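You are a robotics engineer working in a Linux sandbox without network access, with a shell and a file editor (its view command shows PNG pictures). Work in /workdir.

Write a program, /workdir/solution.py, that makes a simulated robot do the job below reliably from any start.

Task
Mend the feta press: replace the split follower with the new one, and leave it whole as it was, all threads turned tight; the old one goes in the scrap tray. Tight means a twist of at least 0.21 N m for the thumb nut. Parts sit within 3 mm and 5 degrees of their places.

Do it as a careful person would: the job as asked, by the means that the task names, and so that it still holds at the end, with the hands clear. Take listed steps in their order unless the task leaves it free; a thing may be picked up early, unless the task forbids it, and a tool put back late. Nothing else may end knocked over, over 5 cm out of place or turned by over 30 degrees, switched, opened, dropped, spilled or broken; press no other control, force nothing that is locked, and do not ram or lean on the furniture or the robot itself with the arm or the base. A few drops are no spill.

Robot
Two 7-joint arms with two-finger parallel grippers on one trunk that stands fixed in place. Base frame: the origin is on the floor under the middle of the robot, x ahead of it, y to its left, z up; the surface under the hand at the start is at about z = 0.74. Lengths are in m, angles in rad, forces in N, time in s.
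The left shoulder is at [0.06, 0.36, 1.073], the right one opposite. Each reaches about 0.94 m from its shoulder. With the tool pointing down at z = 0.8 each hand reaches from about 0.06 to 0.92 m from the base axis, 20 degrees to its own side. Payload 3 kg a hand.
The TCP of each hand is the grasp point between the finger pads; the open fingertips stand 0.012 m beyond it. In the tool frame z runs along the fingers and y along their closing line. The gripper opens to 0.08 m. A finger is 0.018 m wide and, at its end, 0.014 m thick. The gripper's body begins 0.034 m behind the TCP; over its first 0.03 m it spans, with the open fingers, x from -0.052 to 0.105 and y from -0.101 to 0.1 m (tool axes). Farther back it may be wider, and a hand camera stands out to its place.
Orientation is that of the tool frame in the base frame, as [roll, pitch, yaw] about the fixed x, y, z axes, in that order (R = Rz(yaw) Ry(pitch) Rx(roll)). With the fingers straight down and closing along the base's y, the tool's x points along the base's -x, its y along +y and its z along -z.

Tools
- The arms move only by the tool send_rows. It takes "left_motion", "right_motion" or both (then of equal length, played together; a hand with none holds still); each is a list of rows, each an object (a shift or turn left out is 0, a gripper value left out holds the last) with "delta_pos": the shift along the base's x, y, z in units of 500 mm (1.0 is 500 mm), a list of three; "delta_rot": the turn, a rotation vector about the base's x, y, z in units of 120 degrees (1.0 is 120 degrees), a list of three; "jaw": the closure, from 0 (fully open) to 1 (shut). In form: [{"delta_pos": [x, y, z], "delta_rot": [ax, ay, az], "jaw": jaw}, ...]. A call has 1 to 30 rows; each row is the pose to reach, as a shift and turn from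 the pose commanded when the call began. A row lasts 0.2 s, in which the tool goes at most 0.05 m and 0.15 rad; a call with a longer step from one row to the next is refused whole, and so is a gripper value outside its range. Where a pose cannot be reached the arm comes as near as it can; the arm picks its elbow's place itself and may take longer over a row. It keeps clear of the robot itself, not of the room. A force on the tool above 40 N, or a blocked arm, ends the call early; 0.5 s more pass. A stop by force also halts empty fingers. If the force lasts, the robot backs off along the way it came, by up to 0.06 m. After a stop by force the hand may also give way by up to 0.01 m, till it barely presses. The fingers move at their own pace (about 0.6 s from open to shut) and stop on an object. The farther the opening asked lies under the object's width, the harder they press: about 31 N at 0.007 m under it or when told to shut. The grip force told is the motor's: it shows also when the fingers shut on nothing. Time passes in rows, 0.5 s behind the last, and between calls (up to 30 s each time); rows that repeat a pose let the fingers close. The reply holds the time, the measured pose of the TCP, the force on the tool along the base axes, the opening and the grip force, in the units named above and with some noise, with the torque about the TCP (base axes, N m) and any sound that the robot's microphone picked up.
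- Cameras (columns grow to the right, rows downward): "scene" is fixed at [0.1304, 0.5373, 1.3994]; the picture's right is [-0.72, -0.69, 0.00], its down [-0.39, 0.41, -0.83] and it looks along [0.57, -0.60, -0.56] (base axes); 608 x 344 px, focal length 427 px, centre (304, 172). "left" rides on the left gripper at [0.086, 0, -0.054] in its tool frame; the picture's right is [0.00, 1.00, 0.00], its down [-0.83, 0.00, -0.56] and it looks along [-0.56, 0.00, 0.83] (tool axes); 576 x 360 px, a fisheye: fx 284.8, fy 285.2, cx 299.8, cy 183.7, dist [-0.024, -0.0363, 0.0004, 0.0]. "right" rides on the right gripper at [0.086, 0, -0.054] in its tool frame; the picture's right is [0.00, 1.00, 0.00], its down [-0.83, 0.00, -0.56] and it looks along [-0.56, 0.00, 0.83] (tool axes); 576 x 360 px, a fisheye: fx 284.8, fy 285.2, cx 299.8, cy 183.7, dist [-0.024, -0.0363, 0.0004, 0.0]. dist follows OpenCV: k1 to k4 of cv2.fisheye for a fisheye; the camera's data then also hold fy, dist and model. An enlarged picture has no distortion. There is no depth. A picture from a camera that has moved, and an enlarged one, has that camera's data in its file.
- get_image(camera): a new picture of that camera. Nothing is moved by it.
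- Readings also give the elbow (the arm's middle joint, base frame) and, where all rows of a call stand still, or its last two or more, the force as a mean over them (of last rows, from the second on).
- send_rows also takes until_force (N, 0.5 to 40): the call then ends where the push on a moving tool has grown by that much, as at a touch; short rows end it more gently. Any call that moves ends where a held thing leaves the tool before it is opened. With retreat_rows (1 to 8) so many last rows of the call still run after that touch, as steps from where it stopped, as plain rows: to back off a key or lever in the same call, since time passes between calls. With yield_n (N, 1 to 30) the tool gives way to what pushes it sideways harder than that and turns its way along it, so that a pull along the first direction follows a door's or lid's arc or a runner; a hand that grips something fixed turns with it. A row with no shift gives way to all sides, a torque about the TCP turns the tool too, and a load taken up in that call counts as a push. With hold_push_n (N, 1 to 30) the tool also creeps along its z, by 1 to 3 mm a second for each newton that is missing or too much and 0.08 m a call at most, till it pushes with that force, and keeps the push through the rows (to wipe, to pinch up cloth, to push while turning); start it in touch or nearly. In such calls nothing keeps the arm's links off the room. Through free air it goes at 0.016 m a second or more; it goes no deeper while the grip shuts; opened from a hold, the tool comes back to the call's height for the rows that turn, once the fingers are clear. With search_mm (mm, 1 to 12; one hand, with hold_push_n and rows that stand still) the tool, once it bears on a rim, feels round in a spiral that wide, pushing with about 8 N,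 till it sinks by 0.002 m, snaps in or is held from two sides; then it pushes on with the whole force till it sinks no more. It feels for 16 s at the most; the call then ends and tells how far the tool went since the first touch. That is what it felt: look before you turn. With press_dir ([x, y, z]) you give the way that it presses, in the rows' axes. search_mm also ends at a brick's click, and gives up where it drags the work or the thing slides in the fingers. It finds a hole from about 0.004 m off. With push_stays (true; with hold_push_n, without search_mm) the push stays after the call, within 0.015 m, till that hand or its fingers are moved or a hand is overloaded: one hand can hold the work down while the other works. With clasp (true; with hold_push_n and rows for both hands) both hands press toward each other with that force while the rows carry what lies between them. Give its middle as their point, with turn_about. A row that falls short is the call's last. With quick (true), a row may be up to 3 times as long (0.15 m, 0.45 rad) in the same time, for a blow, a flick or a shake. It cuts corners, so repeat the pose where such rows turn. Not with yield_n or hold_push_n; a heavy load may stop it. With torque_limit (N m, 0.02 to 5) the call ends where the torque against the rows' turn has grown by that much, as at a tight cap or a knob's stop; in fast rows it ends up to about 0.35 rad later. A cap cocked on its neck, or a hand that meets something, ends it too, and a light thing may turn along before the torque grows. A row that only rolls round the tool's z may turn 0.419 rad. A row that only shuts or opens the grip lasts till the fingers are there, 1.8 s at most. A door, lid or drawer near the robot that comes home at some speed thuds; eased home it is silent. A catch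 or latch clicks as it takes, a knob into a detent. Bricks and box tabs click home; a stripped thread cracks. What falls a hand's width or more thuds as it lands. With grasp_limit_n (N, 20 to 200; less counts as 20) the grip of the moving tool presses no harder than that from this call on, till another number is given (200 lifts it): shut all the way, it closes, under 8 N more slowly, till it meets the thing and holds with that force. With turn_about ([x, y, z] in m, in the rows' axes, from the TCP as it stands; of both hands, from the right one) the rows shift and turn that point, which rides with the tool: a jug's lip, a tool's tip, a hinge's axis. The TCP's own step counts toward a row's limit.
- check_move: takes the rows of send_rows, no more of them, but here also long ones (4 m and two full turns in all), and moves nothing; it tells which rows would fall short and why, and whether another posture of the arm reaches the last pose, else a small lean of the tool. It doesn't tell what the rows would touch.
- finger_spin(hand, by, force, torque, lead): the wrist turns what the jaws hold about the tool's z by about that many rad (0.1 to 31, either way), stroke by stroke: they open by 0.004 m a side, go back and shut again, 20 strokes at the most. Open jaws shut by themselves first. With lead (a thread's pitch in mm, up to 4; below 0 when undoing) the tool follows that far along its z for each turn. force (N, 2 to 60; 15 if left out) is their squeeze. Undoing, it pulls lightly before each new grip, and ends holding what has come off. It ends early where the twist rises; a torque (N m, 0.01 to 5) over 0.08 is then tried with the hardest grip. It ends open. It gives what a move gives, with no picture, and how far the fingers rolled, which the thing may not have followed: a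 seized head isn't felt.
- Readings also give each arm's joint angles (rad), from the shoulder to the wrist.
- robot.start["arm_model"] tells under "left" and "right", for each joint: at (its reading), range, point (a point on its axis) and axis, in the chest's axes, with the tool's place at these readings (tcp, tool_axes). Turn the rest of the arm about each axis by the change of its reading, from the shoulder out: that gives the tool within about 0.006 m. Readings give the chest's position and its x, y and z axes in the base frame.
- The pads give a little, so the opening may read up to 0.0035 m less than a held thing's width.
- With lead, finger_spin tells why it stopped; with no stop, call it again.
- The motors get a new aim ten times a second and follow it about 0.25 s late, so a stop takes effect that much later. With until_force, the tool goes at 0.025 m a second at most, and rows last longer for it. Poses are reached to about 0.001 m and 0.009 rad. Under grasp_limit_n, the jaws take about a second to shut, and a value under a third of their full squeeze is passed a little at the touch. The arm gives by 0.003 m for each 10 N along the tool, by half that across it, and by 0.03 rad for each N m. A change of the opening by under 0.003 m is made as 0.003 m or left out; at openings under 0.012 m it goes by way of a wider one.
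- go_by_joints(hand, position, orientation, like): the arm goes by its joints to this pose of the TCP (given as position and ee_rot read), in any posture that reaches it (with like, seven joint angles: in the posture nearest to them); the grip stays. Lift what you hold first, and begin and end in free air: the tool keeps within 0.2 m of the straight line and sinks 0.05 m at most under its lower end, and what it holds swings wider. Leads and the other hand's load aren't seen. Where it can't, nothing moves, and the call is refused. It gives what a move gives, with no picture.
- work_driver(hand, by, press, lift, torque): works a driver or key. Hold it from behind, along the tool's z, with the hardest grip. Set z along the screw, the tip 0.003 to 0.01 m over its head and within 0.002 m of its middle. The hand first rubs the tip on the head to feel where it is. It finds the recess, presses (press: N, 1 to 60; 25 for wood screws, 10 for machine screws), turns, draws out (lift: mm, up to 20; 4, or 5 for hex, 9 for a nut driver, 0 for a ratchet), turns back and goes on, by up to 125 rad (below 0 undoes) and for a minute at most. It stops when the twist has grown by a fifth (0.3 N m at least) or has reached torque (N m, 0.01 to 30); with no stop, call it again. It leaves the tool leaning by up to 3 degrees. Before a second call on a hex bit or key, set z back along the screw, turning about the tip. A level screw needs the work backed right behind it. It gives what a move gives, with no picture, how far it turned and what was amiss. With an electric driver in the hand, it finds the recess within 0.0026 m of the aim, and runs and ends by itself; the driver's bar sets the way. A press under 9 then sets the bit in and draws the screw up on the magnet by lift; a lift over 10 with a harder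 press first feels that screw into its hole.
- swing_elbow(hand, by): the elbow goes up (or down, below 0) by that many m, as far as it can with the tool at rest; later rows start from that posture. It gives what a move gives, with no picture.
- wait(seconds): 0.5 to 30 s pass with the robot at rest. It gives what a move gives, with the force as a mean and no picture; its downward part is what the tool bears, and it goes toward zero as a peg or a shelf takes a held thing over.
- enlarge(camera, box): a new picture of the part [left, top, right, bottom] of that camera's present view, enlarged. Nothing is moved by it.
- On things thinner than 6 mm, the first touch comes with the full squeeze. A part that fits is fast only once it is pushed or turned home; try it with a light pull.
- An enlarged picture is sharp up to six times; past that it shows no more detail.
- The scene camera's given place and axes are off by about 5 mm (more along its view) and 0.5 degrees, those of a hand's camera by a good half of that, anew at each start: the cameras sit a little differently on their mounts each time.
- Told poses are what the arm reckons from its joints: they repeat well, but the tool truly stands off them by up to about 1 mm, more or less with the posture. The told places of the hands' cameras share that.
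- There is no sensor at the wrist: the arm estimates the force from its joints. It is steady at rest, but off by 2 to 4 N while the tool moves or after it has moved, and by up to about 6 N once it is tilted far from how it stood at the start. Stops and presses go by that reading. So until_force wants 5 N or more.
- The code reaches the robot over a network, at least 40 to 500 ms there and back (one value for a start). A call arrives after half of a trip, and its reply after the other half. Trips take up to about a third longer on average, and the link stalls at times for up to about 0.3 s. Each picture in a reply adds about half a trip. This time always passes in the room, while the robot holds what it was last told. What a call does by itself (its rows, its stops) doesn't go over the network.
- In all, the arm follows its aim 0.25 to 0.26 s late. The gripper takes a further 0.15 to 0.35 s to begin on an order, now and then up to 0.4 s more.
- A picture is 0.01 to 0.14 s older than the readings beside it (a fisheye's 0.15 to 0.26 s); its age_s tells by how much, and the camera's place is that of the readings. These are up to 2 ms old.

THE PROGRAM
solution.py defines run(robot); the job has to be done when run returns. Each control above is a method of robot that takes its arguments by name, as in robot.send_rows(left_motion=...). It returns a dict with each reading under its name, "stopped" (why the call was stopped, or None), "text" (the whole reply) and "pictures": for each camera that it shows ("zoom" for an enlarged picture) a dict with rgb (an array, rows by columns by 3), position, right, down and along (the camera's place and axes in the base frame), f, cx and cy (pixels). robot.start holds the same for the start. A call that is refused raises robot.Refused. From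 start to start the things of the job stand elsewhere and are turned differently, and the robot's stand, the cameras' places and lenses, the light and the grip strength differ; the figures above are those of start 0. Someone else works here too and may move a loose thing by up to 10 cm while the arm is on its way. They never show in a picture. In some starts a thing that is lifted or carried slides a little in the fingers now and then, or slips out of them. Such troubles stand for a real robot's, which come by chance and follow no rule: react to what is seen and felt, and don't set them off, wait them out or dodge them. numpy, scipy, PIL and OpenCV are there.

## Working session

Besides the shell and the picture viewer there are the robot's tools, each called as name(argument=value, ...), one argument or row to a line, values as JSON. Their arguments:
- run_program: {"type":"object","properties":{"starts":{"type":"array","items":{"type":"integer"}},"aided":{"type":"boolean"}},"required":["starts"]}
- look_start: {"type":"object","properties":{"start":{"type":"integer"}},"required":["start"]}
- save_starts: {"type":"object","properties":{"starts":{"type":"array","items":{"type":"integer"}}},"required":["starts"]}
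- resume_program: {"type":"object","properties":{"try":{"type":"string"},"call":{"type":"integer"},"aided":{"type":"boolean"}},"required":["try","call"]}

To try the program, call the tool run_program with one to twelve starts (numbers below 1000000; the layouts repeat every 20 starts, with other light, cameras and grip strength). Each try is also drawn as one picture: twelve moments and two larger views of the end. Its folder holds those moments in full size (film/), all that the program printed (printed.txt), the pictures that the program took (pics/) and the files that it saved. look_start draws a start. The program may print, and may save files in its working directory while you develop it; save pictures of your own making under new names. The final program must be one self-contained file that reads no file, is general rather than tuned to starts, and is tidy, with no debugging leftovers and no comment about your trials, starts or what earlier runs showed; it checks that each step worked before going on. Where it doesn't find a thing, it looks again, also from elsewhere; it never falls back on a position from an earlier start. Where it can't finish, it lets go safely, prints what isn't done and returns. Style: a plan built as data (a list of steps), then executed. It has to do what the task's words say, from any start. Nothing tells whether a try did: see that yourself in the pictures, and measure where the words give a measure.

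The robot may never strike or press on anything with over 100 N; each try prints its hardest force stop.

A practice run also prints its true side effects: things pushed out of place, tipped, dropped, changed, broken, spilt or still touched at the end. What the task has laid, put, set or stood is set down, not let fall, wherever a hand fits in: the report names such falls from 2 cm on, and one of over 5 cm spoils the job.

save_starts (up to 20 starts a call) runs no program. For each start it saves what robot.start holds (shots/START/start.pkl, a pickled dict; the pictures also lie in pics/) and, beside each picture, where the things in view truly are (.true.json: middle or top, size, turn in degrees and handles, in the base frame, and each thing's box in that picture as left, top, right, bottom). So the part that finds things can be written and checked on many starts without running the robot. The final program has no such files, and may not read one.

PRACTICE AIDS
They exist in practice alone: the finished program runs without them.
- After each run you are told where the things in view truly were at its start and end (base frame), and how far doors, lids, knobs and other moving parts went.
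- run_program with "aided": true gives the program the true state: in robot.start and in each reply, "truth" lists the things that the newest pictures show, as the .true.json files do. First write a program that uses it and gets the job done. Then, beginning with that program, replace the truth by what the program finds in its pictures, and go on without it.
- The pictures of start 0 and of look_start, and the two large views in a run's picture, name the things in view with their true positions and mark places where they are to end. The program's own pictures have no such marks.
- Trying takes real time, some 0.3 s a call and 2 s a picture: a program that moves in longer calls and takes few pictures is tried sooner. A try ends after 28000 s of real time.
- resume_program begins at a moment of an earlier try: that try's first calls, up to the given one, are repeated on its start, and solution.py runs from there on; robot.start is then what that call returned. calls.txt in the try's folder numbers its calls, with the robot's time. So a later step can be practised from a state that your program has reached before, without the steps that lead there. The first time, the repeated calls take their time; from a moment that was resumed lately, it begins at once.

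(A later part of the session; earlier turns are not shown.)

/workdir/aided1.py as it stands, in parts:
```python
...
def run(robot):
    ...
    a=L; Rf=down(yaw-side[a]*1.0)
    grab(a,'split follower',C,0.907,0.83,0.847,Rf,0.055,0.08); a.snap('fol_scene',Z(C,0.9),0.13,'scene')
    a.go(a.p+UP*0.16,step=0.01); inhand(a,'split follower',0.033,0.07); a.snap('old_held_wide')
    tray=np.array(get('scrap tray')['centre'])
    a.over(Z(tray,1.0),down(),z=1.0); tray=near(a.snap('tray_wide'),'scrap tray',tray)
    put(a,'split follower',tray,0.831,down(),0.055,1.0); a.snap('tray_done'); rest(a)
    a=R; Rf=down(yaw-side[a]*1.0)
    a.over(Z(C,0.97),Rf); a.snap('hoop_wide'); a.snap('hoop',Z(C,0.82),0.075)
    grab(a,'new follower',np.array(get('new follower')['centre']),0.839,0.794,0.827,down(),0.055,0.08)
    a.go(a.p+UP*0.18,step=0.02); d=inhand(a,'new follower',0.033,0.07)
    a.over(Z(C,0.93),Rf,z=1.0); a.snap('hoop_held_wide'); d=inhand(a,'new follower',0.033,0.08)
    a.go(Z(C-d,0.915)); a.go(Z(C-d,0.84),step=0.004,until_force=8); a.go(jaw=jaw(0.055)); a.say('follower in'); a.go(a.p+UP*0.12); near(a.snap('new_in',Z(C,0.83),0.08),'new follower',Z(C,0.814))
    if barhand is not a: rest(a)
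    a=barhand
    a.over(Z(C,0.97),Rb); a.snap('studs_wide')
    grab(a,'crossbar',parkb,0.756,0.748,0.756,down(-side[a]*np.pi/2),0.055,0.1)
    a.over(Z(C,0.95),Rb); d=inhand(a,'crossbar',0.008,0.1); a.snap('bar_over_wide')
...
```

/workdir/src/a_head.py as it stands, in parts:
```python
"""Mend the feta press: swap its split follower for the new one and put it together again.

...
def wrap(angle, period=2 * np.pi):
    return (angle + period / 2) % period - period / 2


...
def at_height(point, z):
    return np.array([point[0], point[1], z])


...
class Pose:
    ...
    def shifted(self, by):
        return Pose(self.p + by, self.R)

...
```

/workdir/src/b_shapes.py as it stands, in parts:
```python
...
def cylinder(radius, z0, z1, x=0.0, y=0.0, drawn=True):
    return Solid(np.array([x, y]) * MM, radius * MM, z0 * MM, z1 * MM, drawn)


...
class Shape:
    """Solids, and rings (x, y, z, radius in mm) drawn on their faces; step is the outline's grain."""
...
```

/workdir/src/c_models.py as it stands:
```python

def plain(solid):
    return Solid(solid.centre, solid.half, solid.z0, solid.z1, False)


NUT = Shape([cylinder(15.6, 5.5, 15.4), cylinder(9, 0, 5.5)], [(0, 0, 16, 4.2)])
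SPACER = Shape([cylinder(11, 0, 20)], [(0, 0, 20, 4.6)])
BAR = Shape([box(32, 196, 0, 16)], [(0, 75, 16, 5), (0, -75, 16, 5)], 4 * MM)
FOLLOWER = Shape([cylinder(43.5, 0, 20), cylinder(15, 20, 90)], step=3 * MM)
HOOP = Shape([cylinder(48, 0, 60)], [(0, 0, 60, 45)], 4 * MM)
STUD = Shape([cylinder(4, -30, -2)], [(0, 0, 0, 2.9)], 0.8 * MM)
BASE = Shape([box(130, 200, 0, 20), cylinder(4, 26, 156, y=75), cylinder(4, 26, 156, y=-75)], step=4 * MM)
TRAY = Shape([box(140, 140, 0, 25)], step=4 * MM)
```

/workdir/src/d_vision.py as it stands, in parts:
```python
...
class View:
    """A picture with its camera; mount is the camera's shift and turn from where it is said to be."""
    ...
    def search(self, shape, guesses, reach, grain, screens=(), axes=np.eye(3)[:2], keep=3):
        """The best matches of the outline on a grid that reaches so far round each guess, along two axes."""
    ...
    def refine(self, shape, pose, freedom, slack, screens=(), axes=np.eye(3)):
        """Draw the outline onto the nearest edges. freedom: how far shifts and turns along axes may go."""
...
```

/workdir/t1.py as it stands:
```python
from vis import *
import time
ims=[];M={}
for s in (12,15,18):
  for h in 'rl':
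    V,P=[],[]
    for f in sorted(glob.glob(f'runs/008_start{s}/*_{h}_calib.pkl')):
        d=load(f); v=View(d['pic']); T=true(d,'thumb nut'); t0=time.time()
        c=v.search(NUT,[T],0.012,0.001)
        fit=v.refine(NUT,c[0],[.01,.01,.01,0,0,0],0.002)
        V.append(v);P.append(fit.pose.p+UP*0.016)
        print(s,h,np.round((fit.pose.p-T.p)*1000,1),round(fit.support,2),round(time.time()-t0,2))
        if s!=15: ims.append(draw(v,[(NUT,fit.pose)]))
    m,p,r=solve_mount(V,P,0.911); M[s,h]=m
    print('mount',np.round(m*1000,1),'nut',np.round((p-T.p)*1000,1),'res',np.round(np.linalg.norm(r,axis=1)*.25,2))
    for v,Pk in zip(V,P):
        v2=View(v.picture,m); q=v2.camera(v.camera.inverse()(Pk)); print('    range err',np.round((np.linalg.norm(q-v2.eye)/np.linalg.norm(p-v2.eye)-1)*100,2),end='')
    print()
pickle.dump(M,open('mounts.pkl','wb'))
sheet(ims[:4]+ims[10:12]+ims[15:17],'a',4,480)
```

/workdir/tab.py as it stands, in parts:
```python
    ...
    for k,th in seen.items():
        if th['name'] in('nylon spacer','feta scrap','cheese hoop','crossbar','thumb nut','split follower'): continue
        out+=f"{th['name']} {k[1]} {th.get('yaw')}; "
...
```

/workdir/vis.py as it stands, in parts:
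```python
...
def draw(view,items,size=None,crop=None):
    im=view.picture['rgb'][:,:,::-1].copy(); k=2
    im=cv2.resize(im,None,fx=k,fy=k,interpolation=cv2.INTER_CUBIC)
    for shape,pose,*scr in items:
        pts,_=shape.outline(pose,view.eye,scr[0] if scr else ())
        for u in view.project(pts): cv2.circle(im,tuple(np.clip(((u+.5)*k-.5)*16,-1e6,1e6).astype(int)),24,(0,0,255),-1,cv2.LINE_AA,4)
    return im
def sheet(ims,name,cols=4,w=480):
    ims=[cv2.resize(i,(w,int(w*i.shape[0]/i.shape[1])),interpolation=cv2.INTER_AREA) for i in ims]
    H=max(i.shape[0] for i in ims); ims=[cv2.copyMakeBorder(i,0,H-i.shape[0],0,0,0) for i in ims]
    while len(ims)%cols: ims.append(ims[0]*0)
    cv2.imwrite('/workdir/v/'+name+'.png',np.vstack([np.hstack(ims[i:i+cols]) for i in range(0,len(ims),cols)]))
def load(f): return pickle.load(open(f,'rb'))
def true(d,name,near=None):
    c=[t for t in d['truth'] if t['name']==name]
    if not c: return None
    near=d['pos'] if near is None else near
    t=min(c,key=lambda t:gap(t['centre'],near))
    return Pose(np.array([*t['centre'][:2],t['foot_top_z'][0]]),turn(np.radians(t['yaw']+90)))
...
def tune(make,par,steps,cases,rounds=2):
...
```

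```bash
cd /workdir; python3 - <<'E'
import re
s=open('src/c_models.py').read()
s=s.replace("NUT = Shape([cylinder(15.6, 5.5, 15.4), cylinder(9, 0, 5.5)], [(0, 0, 16, 4.2)])","NUT = Shape([cylinder(15.9, 6.3, 15), cylinder(9, 0, 6.3), cylinder(14.6, 15, 15.9, drawn=False)],\n            [(0, 0, 16, 4.33), (0, 0, 16, 14.9)])")
open('src/c_models.py','w').write(s)
E
python3 t1.py | grep -E "mount|range"; cat > t4.py <<'E'
from vis import *
M=load('mounts.pkl')
def fingers(w):
    w=w/MM
    return Shape([box(20,16,-10,12.5,y=s*(w/2+7.5)) for s in (1,-1)]+[box(24,30,-40,-10,y=s*(w/2+16)) for s in (1,-1)]+[box(84,202,-64,-34,x=-10)])
def pics(pat,starts=(12,15,18)):
    for s in starts:
        for f in sorted(glob.glob(f'runs/008_start{s}/*_{pat}.pkl')):
            d=load(f); d['f']=f[14:-4]; d['v']=View(d['pic'],M[s,f.split('/')[-1][4]]); d['tool']=Pose(d['pos'],d['rot']); d['scr']=[(fingers(d['width']),d['tool'])]
            if d['truth']: yield d
if __name__=='__main__':
    for pat in ('spacer_look','spacer_held','nut_held','stud','stud2','crossbar_look','crossbar_held','follower_look','follower_held','hoop','tray_wide'):
        for d in pics(pat):
            nm={'spac':'nylon spacer','nut_':'thumb nut','stud':'press base','cros':'crossbar','foll':'follower','hoop':'hoop','tray':'scrap tray'}[pat[:4]]
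            print(d['f'],np.round(d['pos'],3),[(t['name'][:6],t['centre'],t['yaw'],t['tilt']) for t in d['truth'] if nm in t['name'] and gap(t['centre'],d['pos'])<0.1])
E
python3 t4.py | cut -c1-170
```

```text
mount [-0.4  1.1  2.  -0.3  1.8  1.4] nut [-1.  -0.3 16.1] res [0.18 0.16 0.17 0.04 0.19]
    range err 0.11    range err -0.68    range err -0.66    range err 0.15    range err -0.3
mount [-0.7 -0.4  1.2  3.   0.8  0.8] nut [-0.9 -0.1 16.1] res [0.13 0.21 0.19 0.29 0.09]
    range err -0.41    range err -0.82    range err -0.7    range err -0.45    range err -0.57
mount [-2.1 -0.1  3.2 -1.6 -4.3 -2.1] nut [-0.7 -1.3 16.2] res [0.42 0.23 0.14 0.3  0.25]
    range err -0.47    range err -0.62    range err -0.11    range err 0.02    range err -0.95
mount [-1.   2.3 -1.3  0.7  1.5  1.6] nut [-1.1 -0.2 15.9] res [0.55 0.44 0.45 0.43 0.68]
    range err -0.12    range err -0.81    range err -0.08    range err -0.31    range err -0.25
mount [-0.2 -0.3 -2.5  4.1 -2.9 -1.9] nut [-1.  -0.3 15.9] res [0.86 0.23 0.43 0.29 0.93]
    range err -0.89    range err -1.24    range err -0.19    range err -0.37    range err -0.56
mount [-2.7  0.1  6.3 -1.7 -1.4  0.1] nut [-0.9  0.1 16.3] res [0.21 0.23 0.34 0.1  0.39]
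    range err -0.79    range err -0.14    range err 0.15    range err -0.25    range err -1.37
12/020_r_spacer_look [0.612 0.085 0.956] [('nylon ', [0.605, 0.091, 0.885], -78.0, 0)]
12/023_l_spacer_look [0.595 0.235 0.956] [('nylon ', [0.578, 0.237, 0.885], -82.0, 0)]
12/052_r_spacer_look [0.391 0.01  0.81 ] [('nylon ', [0.391, 0.01, 0.75], -76.0, 0)]
12/057_l_spacer_look [0.39  0.311 0.811] [('nylon ', [0.392, 0.312, 0.75], -82.0, 0)]
15/020_r_spacer_look [ 0.561 -0.198  0.957] [('nylon ', [0.585, -0.204, 0.885], -51.0, 0)]
15/023_l_spacer_look [ 0.596 -0.051  0.957] [('nylon ', [0.567, -0.055, 0.885], -89.0, 0)]
15/052_r_spacer_look [ 0.404 -0.272  0.812] [('nylon ', [0.404, -0.274, 0.75], -51.0, 0)]
15/057_l_spacer_look [0.403 0.027 0.806] []
18/020_r_spacer_look [ 0.599 -0.035  0.956] [('nylon ', [0.602, -0.037, 0.885], -97.0, 0)]
18/023_l_spacer_look [0.661 0.102 0.957] [('nylon ', [0.654, 0.096, 0.885], -115.0, 0)]
18/052_r_spacer_look [ 0.457 -0.116  0.81 ] [('nylon ', [0.458, -0.116, 0.75], -97.0, 0)]
18/057_l_spacer_look [0.368 0.214 0.765] [('nylon ', [0.459, 0.183, 0.75], -114.0, 0)]
12/021_r_spacer_held [0.604 0.089 0.941] [('nylon ', [0.605, 0.089, 0.935], -76.0, 0)]
12/024_l_spacer_held [0.577 0.238 0.94 ] [('nylon ', [0.578, 0.238, 0.935], -82.0, 0)]
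12/054_r_spacer_held [0.613 0.086 0.955] [('nylon ', [0.613, 0.085, 0.949], -75.0, 0)]
12/059_l_spacer_held [0.594 0.235 0.955] [('nylon ', [0.594, 0.236, 0.949], -59.0, 0)]
15/021_r_spacer_held [ 0.585 -0.205  0.941] [('nylon ', [0.585, -0.204, 0.935], -51.0, 0)]
15/024_l_spacer_held [ 0.566 -0.054  0.941] [('nylon ', [0.567, -0.054, 0.934], -89.0, 3)]
15/054_r_spacer_held [ 0.561 -0.195  0.957] [('nylon ', [0.561, -0.195, 0.95], -52.0, 0)]
15/059_l_spacer_held [ 0.596 -0.051  0.954] []
18/021_r_spacer_held [ 0.602 -0.037  0.942] [('nylon ', [0.602, -0.037, 0.936], -97.0, 0)]
18/024_l_spacer_held [0.654 0.096 0.941] [('nylon ', [0.654, 0.095, 0.935], -114.0, 0)]
18/054_r_spacer_held [ 0.598 -0.035  0.954] [('nylon ', [0.599, -0.035, 0.949], -97.0, 0)]
18/059_l_spacer_held [0.661 0.103 0.955] []
12/010_r_nut_held [0.612 0.086 0.951] [('thumb ', [0.612, 0.086, 0.945], -42.0, 1)]
12/018_l_nut_held [0.578 0.249 0.954] [('thumb ', [0.579, 0.238, 0.945], 79.0, 0)]
12/064_r_nut_held [0.612 0.086 0.955] [('thumb ', [0.613, 0.086, 0.949], 68.0, 0)]
12/069_l_nut_held [0.595 0.235 0.954] [('thumb ', [0.595, 0.236, 0.949], -13.0, 0)]
15/010_r_nut_held [ 0.56  -0.196  0.946] [('thumb ', [0.582, -0.211, 0.91], -43.0, 0)]
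15/018_l_nut_held [ 0.592 -0.057  0.953] [('thumb ', [0.568, -0.055, 0.91], 88.0, 0)]
15/064_r_nut_held [ 0.561 -0.196  0.955] [('thumb ', [0.56, -0.196, 0.95], -23.0, 1)]
15/069_l_nut_held [ 0.597 -0.052  0.956] []
18/010_r_nut_held [ 0.599 -0.039  0.95 ] [('thumb ', [0.601, -0.038, 0.91], 142.0, 0)]
18/018_l_nut_held [0.657 0.102 0.95 ] [('thumb ', [0.657, 0.101, 0.946], -32.0, 0)]
12/053_r_stud [0.613 0.086 0.955] [('press ', [0.592, 0.164, 0.828], -80.0, 0)]
12/058_l_stud [0.594 0.235 0.955] [('press ', [0.592, 0.164, 0.828], -80.0, 0)]
15/053_r_stud [ 0.561 -0.195  0.957] []
15/058_l_stud [ 0.596 -0.051  0.954] []
18/053_r_stud [ 0.598 -0.035  0.954] [('press ', [0.627, 0.026, 0.828], -112.0, 0)]
18/058_l_stud [0.661 0.103 0.955] [('press ', [0.627, 0.026, 0.828], -112.0, 0)]
12/063_r_stud2 [0.612 0.086 0.955] [('press ', [0.592, 0.164, 0.828], -80.0, 0)]
12/068_l_stud2 [0.595 0.235 0.954] [('press ', [0.592, 0.164, 0.828], -80.0, 0)]
15/063_r_stud2 [ 0.561 -0.196  0.955] []
15/068_l_stud2 [ 0.597 -0.052  0.956] []
12/026_l_crossbar_look [0.604 0.161 0.957] [('crossb', [0.592, 0.165, 0.867], -80.0, 0)]
12/047_l_crossbar_look [0.39  0.16  0.806] [('crossb', [0.391, 0.16, 0.748], -89.0, 0)]
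15/026_r_crossbar_look [ 0.579 -0.124  0.957] []
15/047_r_crossbar_look [ 0.398 -0.124  0.805] []
18/026_l_crossbar_look [0.629 0.034 0.957] [('crossb', [0.627, 0.025, 0.867], -112.0, 0)]
18/047_l_crossbar_look [0.449 0.034 0.806] [('crossb', [0.417, 0.084, 0.748], -88.0, 0)]
12/028_l_crossbar_held [0.592 0.165 0.945] [('crossb', [0.592, 0.165, 0.937], -82.0, 0)]
12/048_l_crossbar_held [0.603 0.161 0.951] [('crossb', [0.603, 0.162, 0.942], -83.0, 0)]
15/028_r_crossbar_held [ 0.402 -0.019  0.913] [('crossb', [0.4, -0.019, 0.877], -92.0, 8)]
15/048_r_crossbar_held [ 0.579 -0.123  0.952] []
18/028_l_crossbar_held [0.626 0.025 0.945] [('crossb', [0.626, 0.026, 0.937], -113.0, 0)]
18/048_l_crossbar_held [0.63  0.034 0.95 ] []
12/031_l_follower_look [0.604 0.161 0.958] [('split ', [0.592, 0.164, 0.814], -80.0, 0)]
12/040_r_follower_look [ 0.66  -0.058  0.89 ] [('new fo', [0.659, -0.058, 0.794], -10.0, 0)]
15/031_l_follower_look [ 0.58  -0.125  0.955] []
15/040_r_follower_look [ 0.588 -0.341  0.888] [('new fo', [0.59, -0.341, 0.794], -154.0, 0)]
18/031_l_follower_look [0.63  0.034 0.957] [('split ', [0.628, 0.026, 0.814], -112.0, 0)]
18/040_r_follower_look [ 0.649 -0.253  0.89 ] [('new fo', [0.65, -0.252, 0.794], -14.0, 0)]
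12/033_l_follower_held [0.592 0.164 1.007] [('split ', [0.592, 0.164, 0.974], -80.0, 0)]
12/041_r_follower_held [ 0.659 -0.058  1.007] [('new fo', [0.659, -0.058, 0.973], -10.0, 0)]
12/043_r_follower_held [0.604 0.161 0.93 ] [('new fo', [0.604, 0.161, 0.896], 55.0, 0)]
15/033_l_follower_held [ 0.407 -0.02   1.018] [('split ', [0.408, -0.02, 0.952], -73.0, 2)]
15/041_r_follower_held [ 0.589 -0.341  1.008] [('new fo', [0.59, -0.34, 0.975], -154.0, 0)]
15/043_r_follower_held [ 0.578 -0.123  0.93 ] [('new fo', [0.578, -0.122, 0.897], -111.0, 0)]
18/033_l_follower_held [0.628 0.026 1.007] [('split ', [0.628, 0.026, 0.974], -112.0, 0)]
18/041_r_follower_held [ 0.649 -0.253  1.007] [('new fo', [0.65, -0.253, 0.975], -14.0, 1)]
18/043_r_follower_held [0.629 0.034 0.93 ] [('new fo', [0.63, 0.034, 0.897], 19.0, 1)]
12/038_r_hoop [0.605 0.16  0.971] [('cheese', [0.592, 0.164, 0.799], -81.0, 0)]
15/038_r_hoop [ 0.578 -0.124  0.969] []
18/038_r_hoop [0.63  0.032 0.97 ] [('cheese', [0.628, 0.027, 0.799], -113.0, 0)]
12/035_l_tray_wide [0.591 0.347 1.   ] [('scrap ', [0.591, 0.347, 0.761], -85.0, 0)]
15/035_l_tray_wide [0.615 0.108 0.999] [('scrap ', [0.615, 0.108, 0.761], -88.0, 0)]
18/035_l_tray_wide [0.681 0.246 1.   ] [('scrap ', [0.681, 0.246, 0.761], -91.0, 0)]
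```

```bash
cd /workdir; cat > t5.py <<'E'
from t4 import *
B=np.array([-.0008,-.0002,0])
def cases(pats,name,shape,free,scr=lambda d,T:[],yaw=0,reach=0.004,ok=lambda d,T:True):
    out=[]
    for pat in pats:
        for d in pics(pat):
            T=true(d,name)
            if T is None or gap(T.p,d['pos'])>0.03 or not ok(d,T): continue
            T=T.shifted(B); s=d['scr']+scr(d,T)
            c=d['v'].search(shape,[T],reach,0.001,s)[0]
            f=d['v'].refine(shape,c,free,0.002,s); out.append([d['v'],f.pose,free,s,T,d['f']])
    return out
def report(sh,cs,name):
    ims=[]
    for c in cs:
        f=c[0].refine(sh,c[1],c[2],0.001,c[3]); print('  ',c[5],np.round((f.pose.p-c[4].p)*1000,1),'yaw %.1f tilt %.1f'%(np.degrees(wrap(f.pose.yaw-c[4].yaw)),np.degrees(f.pose.tilt)),'sup %.2f'%f.support)
        ims.append(draw(c[0],[(sh,f.pose,c[3])]))
    return ims
XY=[.01,.01,0,0,0,0]; XYZ=[.01,.01,.01,0,0,0]
if __name__=='__main__':
    mk=lambda r,z0,z1,rt,rh:Shape([cylinder(r,z0,z1),cylinder(rt-.3,z1,19.9,drawn=False)],[(0,0,20,rh)])
    st=lambda d,T:[(STUD,Pose(at_height(T.p,.907)))] if .87<T.p[2]<.88 else []
    c1=cases(['spacer_look'],'nylon spacer',SPACER,XY,st); c2=cases(['spacer_held'],'nylon spacer',SPACER,XYZ)
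    p=tune(mk,[11,0,19.7,10.7,4.6],[.2,.4,.4,0,.2],c1+c2)
    ims=report(mk(*p),c1+c2,'sp')
    c3=cases(['nut_held'],'thumb nut',NUT,XYZ,ok=lambda d,T:T.p[2]>.92); i3=report(NUT,c3,'n')
    # studs
    c4=[]
    for d in list(pics('spacer_look'))+list(pics('stud',(12,18)))+list(pics('stud2',(12,18))):
        if d['pos'][2]<.9: continue
        if 'look' in d['f']: T=Pose(at_height(true(d,'nylon spacer').p,.907)+B)
        else:
            P=true(d,'press base'); T=min([Pose(at_height(P([0,s*.075,0]),.907)+B) for s in (1,-1)],key=lambda q:gap(q.p,d['pos']))
        s=d['scr']; c=d['v'].search(STUD,[T],0.004,0.0006,s)[0]; f=d['v'].refine(STUD,c,XY,.001,s); c4.append([d['v'],f.pose,XY,s,T,d['f']])
    mk=lambda r,z1,rt:Shape([cylinder(r,-10,z1),cylinder(rt,z1,-.1,drawn=False)],[(0,0,0,rt)],.8*MM)
    p=tune(mk,[4,-1.2,2.9],[.1,.3,.1],c4); i4=report(mk(*p),c4,'st')
    sheet([ims[0],ims[2],ims[-1],i3[0]]+i4[:1]+i4[6:8]+i4[-1:],'a',4,480)
E
time python3 t5.py
```

```text
[11.   0.8 19.7 10.7  4.6] 1.604
[11.   0.8 19.9 10.7  4.6] 1.718
   12/020_r_spacer_look [-0.1  0.6  0. ] yaw 0.0 tilt 0.0 sup 0.89
   12/023_l_spacer_look [-0.2  0.5  0. ] yaw 0.0 tilt 0.0 sup 0.88
   12/052_r_spacer_look [-0.3  0.5  0. ] yaw 0.0 tilt 0.0 sup 0.95
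   12/057_l_spacer_look [-1.1  0.   0. ] yaw 0.0 tilt 0.0 sup 0.96
   15/020_r_spacer_look [ 0.1 -1.5  0. ] yaw 0.0 tilt 0.0 sup 0.58
   15/023_l_spacer_look [-1.2  0.4  0. ] yaw 0.0 tilt 0.0 sup 0.27
   15/052_r_spacer_look [ 0.  -2.2  0. ] yaw 0.0 tilt 0.0 sup 0.42
   18/020_r_spacer_look [-0.8 -0.4  0. ] yaw 0.0 tilt 0.0 sup 0.67
   18/023_l_spacer_look [-0.5  0.5  0. ] yaw 0.0 tilt 0.0 sup 0.93
   18/052_r_spacer_look [0.2 0.2 0. ] yaw 0.0 tilt 0.0 sup 0.38
   12/021_r_spacer_held [ 0.1  0.4 -0.4] yaw 0.0 tilt 0.0 sup 0.81
   12/024_l_spacer_held [-0.5  0.  -0.2] yaw 0.0 tilt 0.0 sup 0.84
   12/054_r_spacer_held [ 0.4  0.7 -0.7] yaw 0.0 tilt 0.0 sup 0.78
   12/059_l_spacer_held [-0.1 -0.3 -0.3] yaw 0.0 tilt 0.0 sup 0.81
   15/021_r_spacer_held [-1.1  0.7  1.3] yaw 0.0 tilt 0.0 sup 0.35
   15/024_l_spacer_held [-1.  -0.8  0.7] yaw 0.0 tilt 0.0 sup 0.40
   15/054_r_spacer_held [-2.1 -1.2  0.5] yaw 0.0 tilt 0.0 sup 0.44
   18/021_r_spacer_held [-2.4 -0.5  1.3] yaw 0.0 tilt 0.0 sup 0.51
   18/024_l_spacer_held [-0.   1.2 -0.2] yaw 0.0 tilt 0.0 sup 0.73
   18/054_r_spacer_held [-2.2 -0.3  1.8] yaw 0.0 tilt 0.0 sup 0.54
   12/010_r_nut_held [-0.   0.9  0.5] yaw 0.0 tilt 0.0 sup 0.76
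   12/018_l_nut_held [-0.3 -0.7  0.5] yaw 0.0 tilt 0.0 sup 0.68
   12/064_r_nut_held [-0.1 -0.  -0.2] yaw 0.0 tilt 0.0 sup 0.78
   12/069_l_nut_held [-0.1 -0.1  0.3] yaw 0.0 tilt 0.0 sup 0.77
   15/064_r_nut_held [ 0.1 -1.  -0.3] yaw 0.0 tilt 0.0 sup 0.73
   18/018_l_nut_held [-0.7 -0.1  0.5] yaw 0.0 tilt 0.0 sup 0.75
[ 4.  -1.5  3. ] 1.729
[ 4.   -1.5   2.95] 1.731
   12/020_r_spacer_look [ 0.4 -0.4  0. ] yaw 0.0 tilt 0.0 sup 0.77
   12/023_l_spacer_look [1.  1.1 0. ] yaw 0.0 tilt 0.0 sup 0.70
   15/020_r_spacer_look [-1.  -4.2  0. ] yaw 0.0 tilt 0.0 sup 0.22
   15/023_l_spacer_look [ 0.4 -4.1  0. ] yaw 0.0 tilt 0.0 sup 0.17
   18/020_r_spacer_look [3.1 2.8 0. ] yaw 0.0 tilt 0.0 sup 0.12
   18/023_l_spacer_look [0.9 0.7 0. ] yaw 0.0 tilt 0.0 sup 0.75
   12/053_r_stud [0.3 0.5 0. ] yaw 0.0 tilt 0.0 sup 0.76
   12/058_l_stud [0.3 0.2 0. ] yaw 0.0 tilt 0.0 sup 0.72
   18/053_r_stud [ 0.7 -0.1  0. ] yaw 0.0 tilt 0.0 sup 0.79
   18/058_l_stud [0.2 0.9 0. ] yaw 0.0 tilt 0.0 sup 0.79
   12/063_r_stud2 [0.3 0.1 0. ] yaw 0.0 tilt 0.0 sup 0.75
   12/068_l_stud2 [0.6 0.1 0. ] yaw 0.0 tilt 0.0 sup 0.72
real	0m15.285s
user	0m14.597s
sys	0m0.766s
```

View /workdir/v/a.png

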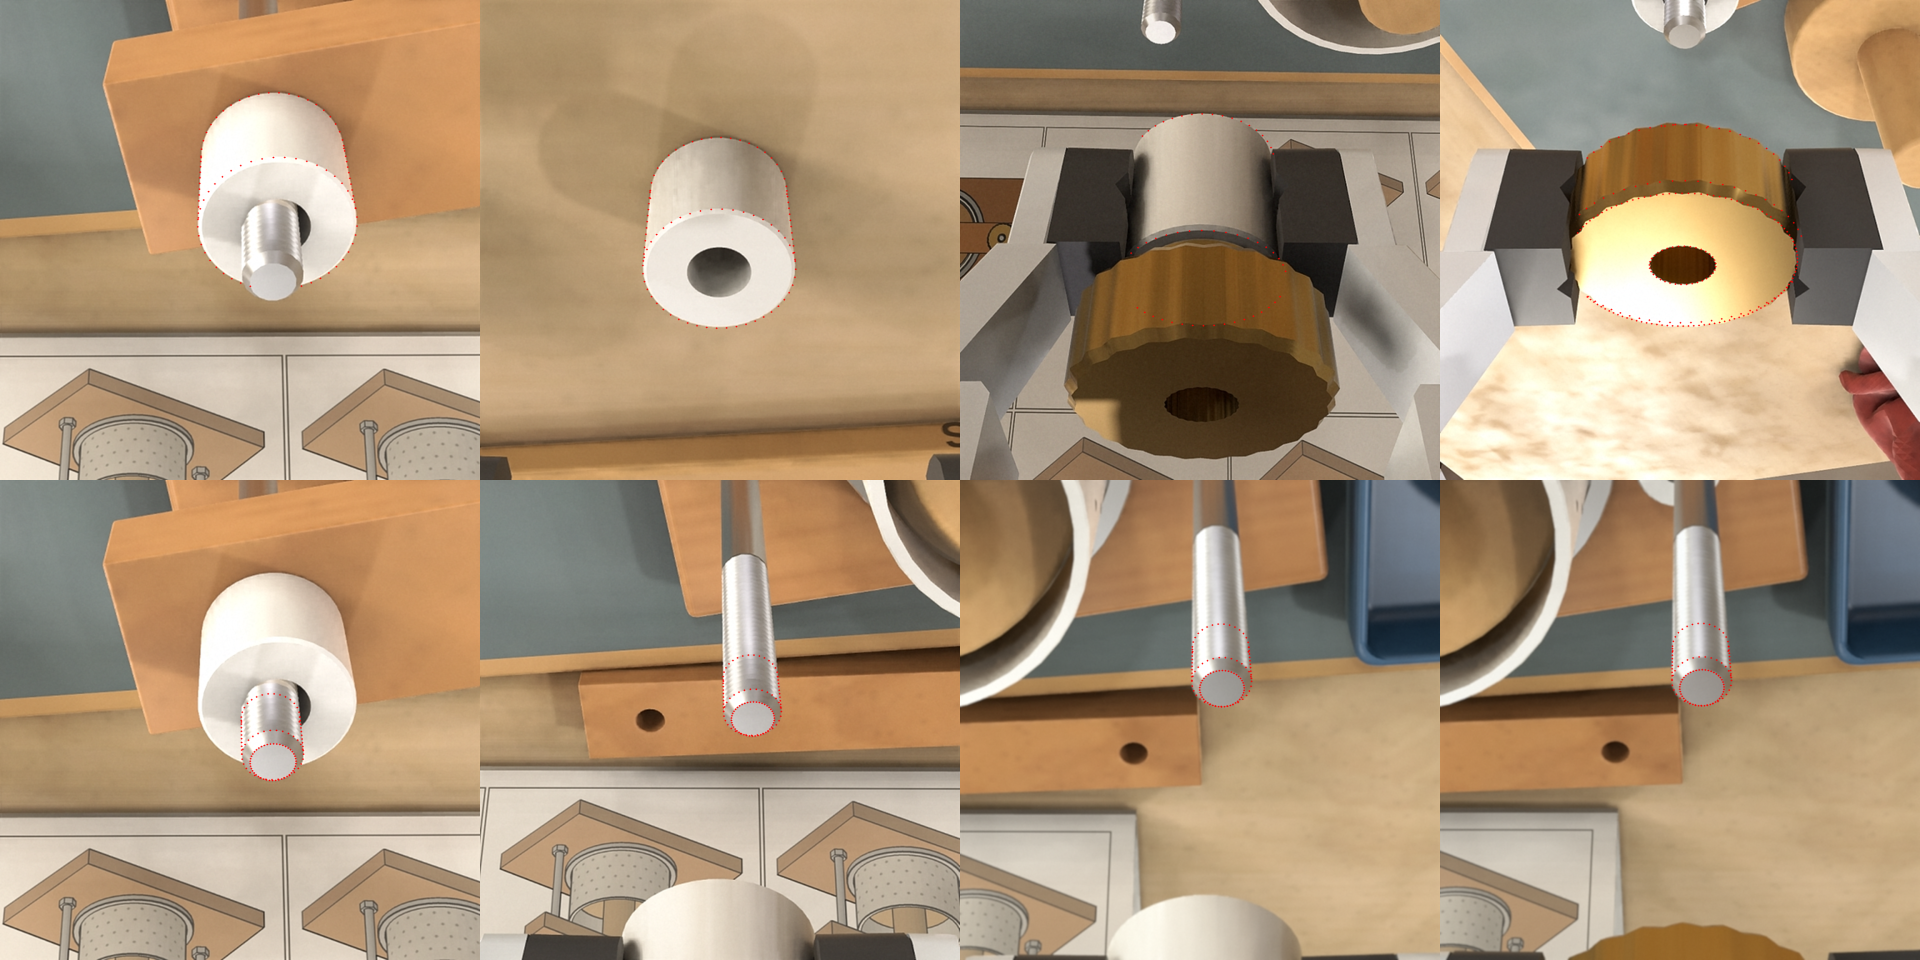

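```bash
cd /workdir; cat > t6.py <<'E'
from t5 import *
good=lambda cs,sh,th=0.6:[c for c in cs if c[0].refine(sh,c[1],c[2],.001,c[3]).support>th]
mk=lambda r,z0,z1,rh:Shape([cylinder(r,z0,z1)],[(0,0,20,rh)])
st=lambda d,T:[(STUD,Pose(at_height(T.p,.907)))] if .87<T.p[2]<.88 else []
cs=good(cases(['spacer_look'],'nylon spacer',SPACER,XY,st)+cases(['spacer_held'],'nylon spacer',SPACER,XYZ),SPACER)
p=tune(mk,[11,0.4,19.6,4.6],[.2,.3,.3,.2],cs); report(mk(*p),cs,'sp')
mk=lambda w,l,z0,z1,rh:Shape([box(w,l,z0,z1)],[(0,75,16,rh),(0,-75,16,rh)],4*MM)
F=[.01,.01,0,0,0,.1]; F2=[.01,.01,.01,.1,0,.1]
cs=cases(['crossbar_look'],'crossbar',BAR,F)+cases(['crossbar_held'],'crossbar',BAR,F2,ok=lambda d,T:T.p[2]>.9)
p=tune(mk,[32,196,0,16,5],[.3,.5,.4,.3,.2],cs); ims=report(mk(*p),cs,'bar')[::2]
mk=lambda r,z0,z1,rs,zt:Shape([cylinder(r,z0,z1),cylinder(rs,z1,zt)],step=3*MM)
cs=cases(['follower_look'],'new follower',FOLLOWER,XY)+cases(['follower_held'],'new follower',FOLLOWER,XYZ)
p=tune(mk,[43.5,0,20,15,90],[.3,.5,.8,.3,.5],cs); ims+=report(mk(*p),cs,'f')[::4]; FO=mk(*p)
cs=cases(['follower_held'],'split follower',FO,XYZ); ims+=report(FO,cs,'f')[:1]
mk=lambda r,z0,ri:Shape([cylinder(r,z0,60)],[(0,0,60,ri)],4*MM)
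cs=cases(['hoop'],'cheese hoop',HOOP,XY); 
if cs: p=tune(mk,[48,0,45],[.3,2,.3],cs); ims+=report(mk(*p),cs,'h')
sheet(ims,'a',4,480)
print({t['name']:t['size'] for t in next(pics('survey'))['truth'] if 'size' in t})
E
time python3 t6.py
```

```text
[11.   0.7 19.6  4.6] 2.218
[11.   0.7 19.6  4.6] 2.218
   12/020_r_spacer_look [-0.   0.6  0. ] yaw 0.0 tilt 0.0 sup 0.88
   12/023_l_spacer_look [-0.1  0.5  0. ] yaw 0.0 tilt 0.0 sup 0.88
   12/052_r_spacer_look [-0.2  0.5  0. ] yaw 0.0 tilt 0.0 sup 0.96
   12/057_l_spacer_look [-0.8  0.   0. ] yaw 0.0 tilt 0.0 sup 0.97
   15/020_r_spacer_look [-0.5 -1.5  0. ] yaw 0.0 tilt 0.0 sup 0.66
   18/023_l_spacer_look [-0.4  0.5  0. ] yaw 0.0 tilt 0.0 sup 0.93
   12/021_r_spacer_held [-0.4  0.4  0.1] yaw 0.0 tilt 0.0 sup 0.81
   12/024_l_spacer_held [-0.9  0.1  0.2] yaw 0.0 tilt 0.0 sup 0.85
   12/054_r_spacer_held [-0.2  0.7 -0. ] yaw 0.0 tilt 0.0 sup 0.79
   12/059_l_spacer_held [-0.4 -0.2  0.1] yaw 0.0 tilt 0.0 sup 0.82
   18/024_l_spacer_held [-0.7  1.2  0.4] yaw 0.0 tilt 0.0 sup 0.79
[ 31.4 196.    0.   16.3   5. ] 2.495
[ 31.4 196.    0.   16.3   5. ] 2.496
   12/026_l_crossbar_look [-1.1 -0.5  0. ] yaw -0.0 tilt 0.0 sup 0.86
   12/047_l_crossbar_look [-0.3 -0.1  0. ] yaw 0.1 tilt 0.0 sup 0.95
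   18/026_l_crossbar_look [0.4 0.8 0. ] yaw 0.2 tilt 0.0 sup 0.82
   12/028_l_crossbar_held [-0.5 -0.7 -0.9] yaw 0.2 tilt 0.5 sup 0.92
   12/048_l_crossbar_held [-0.4 -0.5 -0.1] yaw 0.2 tilt 0.1 sup 0.84
   18/028_l_crossbar_held [-0.2 -0.7 -0.6] yaw -0.1 tilt 0.5 sup 0.88
[44.7  0.  24.8 15.  87. ] 2.105
[44.4  -0.75 25.2  15.   86.75] 2.135
   12/040_r_follower_look [2.1 0.7 0. ] yaw 0.0 tilt 0.0 sup 0.85
   15/040_r_follower_look [ 2.2 -2.   0. ] yaw 0.0 tilt 0.0 sup 0.82
   18/040_r_follower_look [1.3 0.2 0. ] yaw 0.0 tilt 0.0 sup 0.87
   12/041_r_follower_held [ 2.2 -0.4  1.5] yaw 0.0 tilt 0.0 sup 0.78
   12/043_r_follower_held [0.5 2.1 1.4] yaw 0.0 tilt 0.0 sup 0.73
   15/041_r_follower_held [ 1.7 -1.8  0.4] yaw 0.0 tilt 0.0 sup 0.74
   15/043_r_follower_held [2.1 0.3 0.8] yaw 0.0 tilt 0.0 sup 0.79
   18/041_r_follower_held [1.6 0.2 1.6] yaw 0.0 tilt 0.0 sup 0.75
   18/043_r_follower_held [1.6 1.1 1. ] yaw 0.0 tilt 0.0 sup 0.75
   12/033_l_follower_held [ 1.  -1.5  0.7] yaw 0.0 tilt 0.0 sup 0.83
   15/033_l_follower_held [-3.4  0.6  0.3] yaw 0.0 tilt 0.0 sup 0.09
   18/033_l_follower_held [ 0.4 -1.4  0.9] yaw 0.0 tilt 0.0 sup 0.70
[48.   8.  44.7] 2.412
[47.85  8.   44.55] 2.423
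   12/038_r_hoop [-0.8  0.4  0. ] yaw 0.0 tilt 0.0 sup 0.91
   18/038_r_hoop [-0.3 -0.4  0. ] yaw 0.0 tilt 0.0 sup 0.94
{'press base': [0.2, 0.13, 0.158], 'cheese hoop': [0.096, 0.096, 0.06], 'new follower': [0.087, 0.087, 0.09], 'crossbar': [0.196, 0.032, 0.016], 'nylon spacer': [0.022, 0.022, 0.02], 'thumb nut': [0.032, 0.032, 0.016], 'split follower': [0.087, 0.087, 0.09], 'feta scrap': [0.132, 0.132], 'press board': [0.7, 0.26, 0.009], 'scrap tray': [0.14, 0.14, 0.025]}
real	0m19.281s
user	0m19.055s
sys	0m0.286s
```

View /workdir/v/a.png

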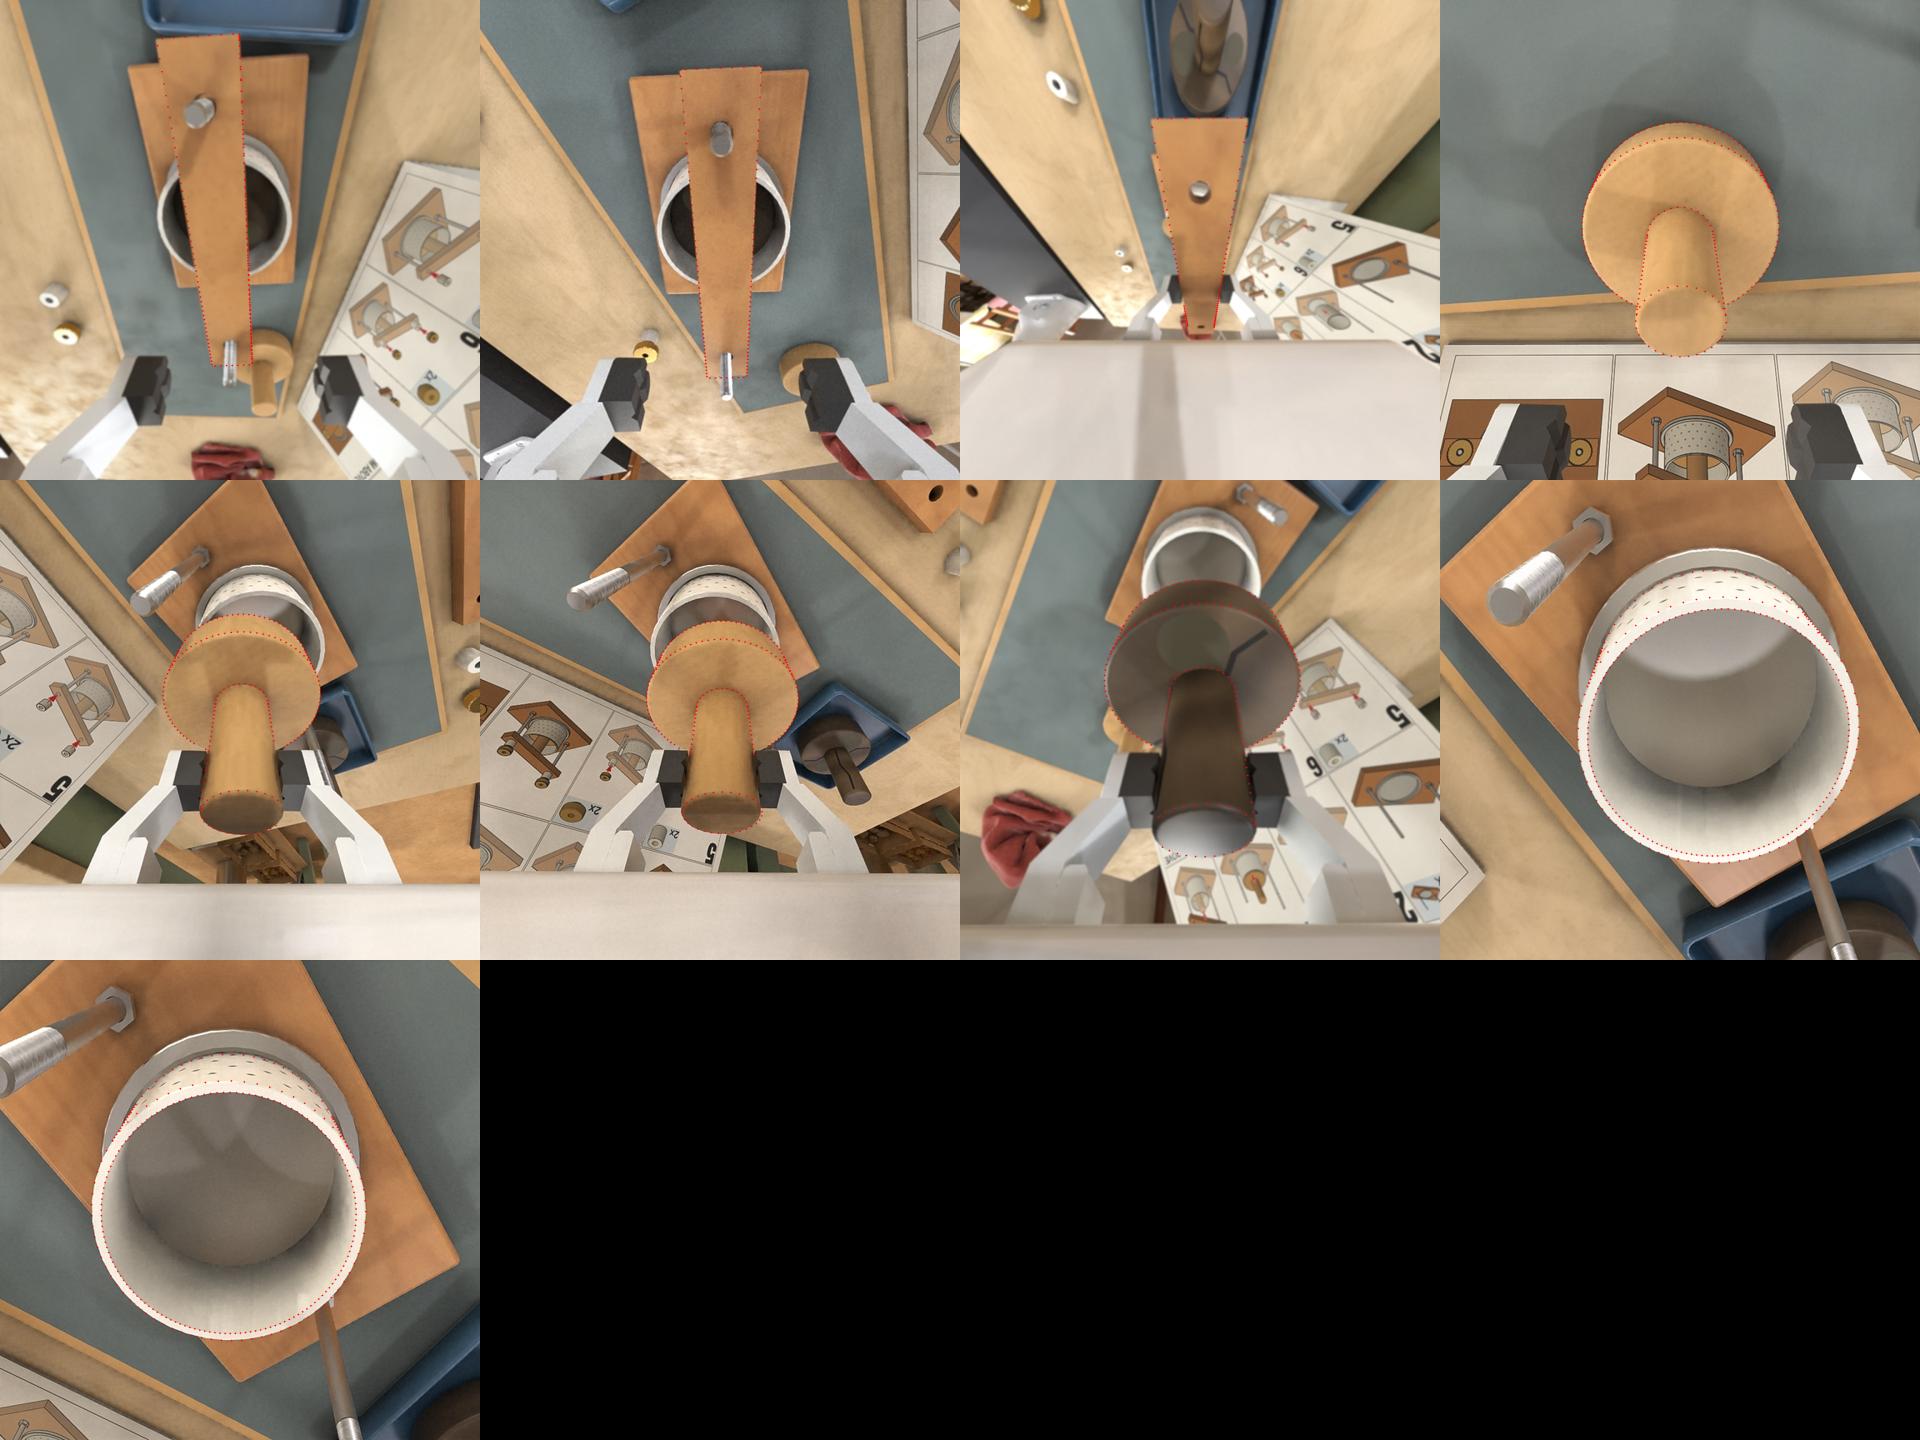

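```bash
cd /workdir; cat > t7.py <<'E'
from t5 import *
mk=lambda r,z0,z1,rs,zt:Shape([cylinder(r,z0,z1),cylinder(rs,z1,zt)],step=3*MM)
for z1 in (27,29.5):
  F0=mk(43.5,1,z1,15,89)
  cs=cases(['follower_look'],'new follower',F0,XY)+cases(['follower_held'],'new follower',F0,XYZ)
  p=tune(mk,[43.5,1,z1,15,89],[0,.6,.8,.3,.5],cs); ims=report(mk(*p),cs,'f')[::4]; FO=mk(*p)
ims=[i[200:1000,200:1000] for i in ims]
for n in ('035_l_tray_wide','036_l_tray_done','001_l_survey'):
    d=load(f'runs/008_start12/{n}.pkl'); v=View(d['pic'],M[12,'l']); ims.append(draw(v,[(TRAY,true(d,'scrap tray'))]+([(BASE,true(d,'press base'))] if true(d,'press base') else [])))
sheet(ims,'a',3,640)
print([t for t in d['truth'] if t['name'] in('feta scrap',)])
E
time python3 t7.py
```

```text
[43.5 -0.2 27.8 14.4 88.5] 2.124
[43.5   0.7  27.8  14.7  88.25] 2.155
   12/040_r_follower_look [0.7 0.7 0. ] yaw 0.0 tilt 0.0 sup 0.85
   15/040_r_follower_look [ 0.8 -2.   0. ] yaw 0.0 tilt 0.0 sup 0.83
   18/040_r_follower_look [-0.2  0.2  0. ] yaw 0.0 tilt 0.0 sup 0.86
   12/041_r_follower_held [ 0.8 -0.3  0.9] yaw 0.0 tilt 0.0 sup 0.78
   12/043_r_follower_held [-0.2  0.9  0.7] yaw 0.0 tilt 0.0 sup 0.72
   15/041_r_follower_held [ 0.3 -1.8 -0.3] yaw 0.0 tilt 0.0 sup 0.75
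   15/043_r_follower_held [ 1.1 -0.7  0.1] yaw 0.0 tilt 0.0 sup 0.78
   18/041_r_follower_held [0.1 0.3 1. ] yaw 0.0 tilt 0.0 sup 0.77
   18/043_r_follower_held [0.4 0.3 0.3] yaw 0.0 tilt 0.0 sup 0.76
[43.5  1.6 28.7 14.7 89. ] 2.148
[43.5   1.6  28.7  14.7  88.75] 2.148
   12/040_r_follower_look [0.4 0.7 0. ] yaw 0.0 tilt 0.0 sup 0.84
   15/040_r_follower_look [ 0.6 -2.   0. ] yaw 0.0 tilt 0.0 sup 0.83
   18/040_r_follower_look [-0.3  0.2  0. ] yaw 0.0 tilt 0.0 sup 0.86
   12/041_r_follower_held [ 0.7 -0.3  0.3] yaw 0.0 tilt 0.0 sup 0.78
   12/043_r_follower_held [-0.1  0.8  0.1] yaw 0.0 tilt 0.0 sup 0.72
   15/041_r_follower_held [ 0.2 -1.8 -0.9] yaw 0.0 tilt 0.0 sup 0.75
   15/043_r_follower_held [ 1.  -0.8 -0.6] yaw 0.0 tilt 0.0 sup 0.78
   18/041_r_follower_held [0.1 0.2 0.4] yaw 0.0 tilt 0.0 sup 0.76
   18/043_r_follower_held [ 0.4  0.2 -0.2] yaw 0.0 tilt 0.0 sup 0.75
[{'name': 'feta scrap', 'top': [0.591, 0.347, 0.753], 'size': [0.132, 0.132], 'yaw': -85.0}]
real	0m11.482s
user	0m11.308s
sys	0m0.273s
```

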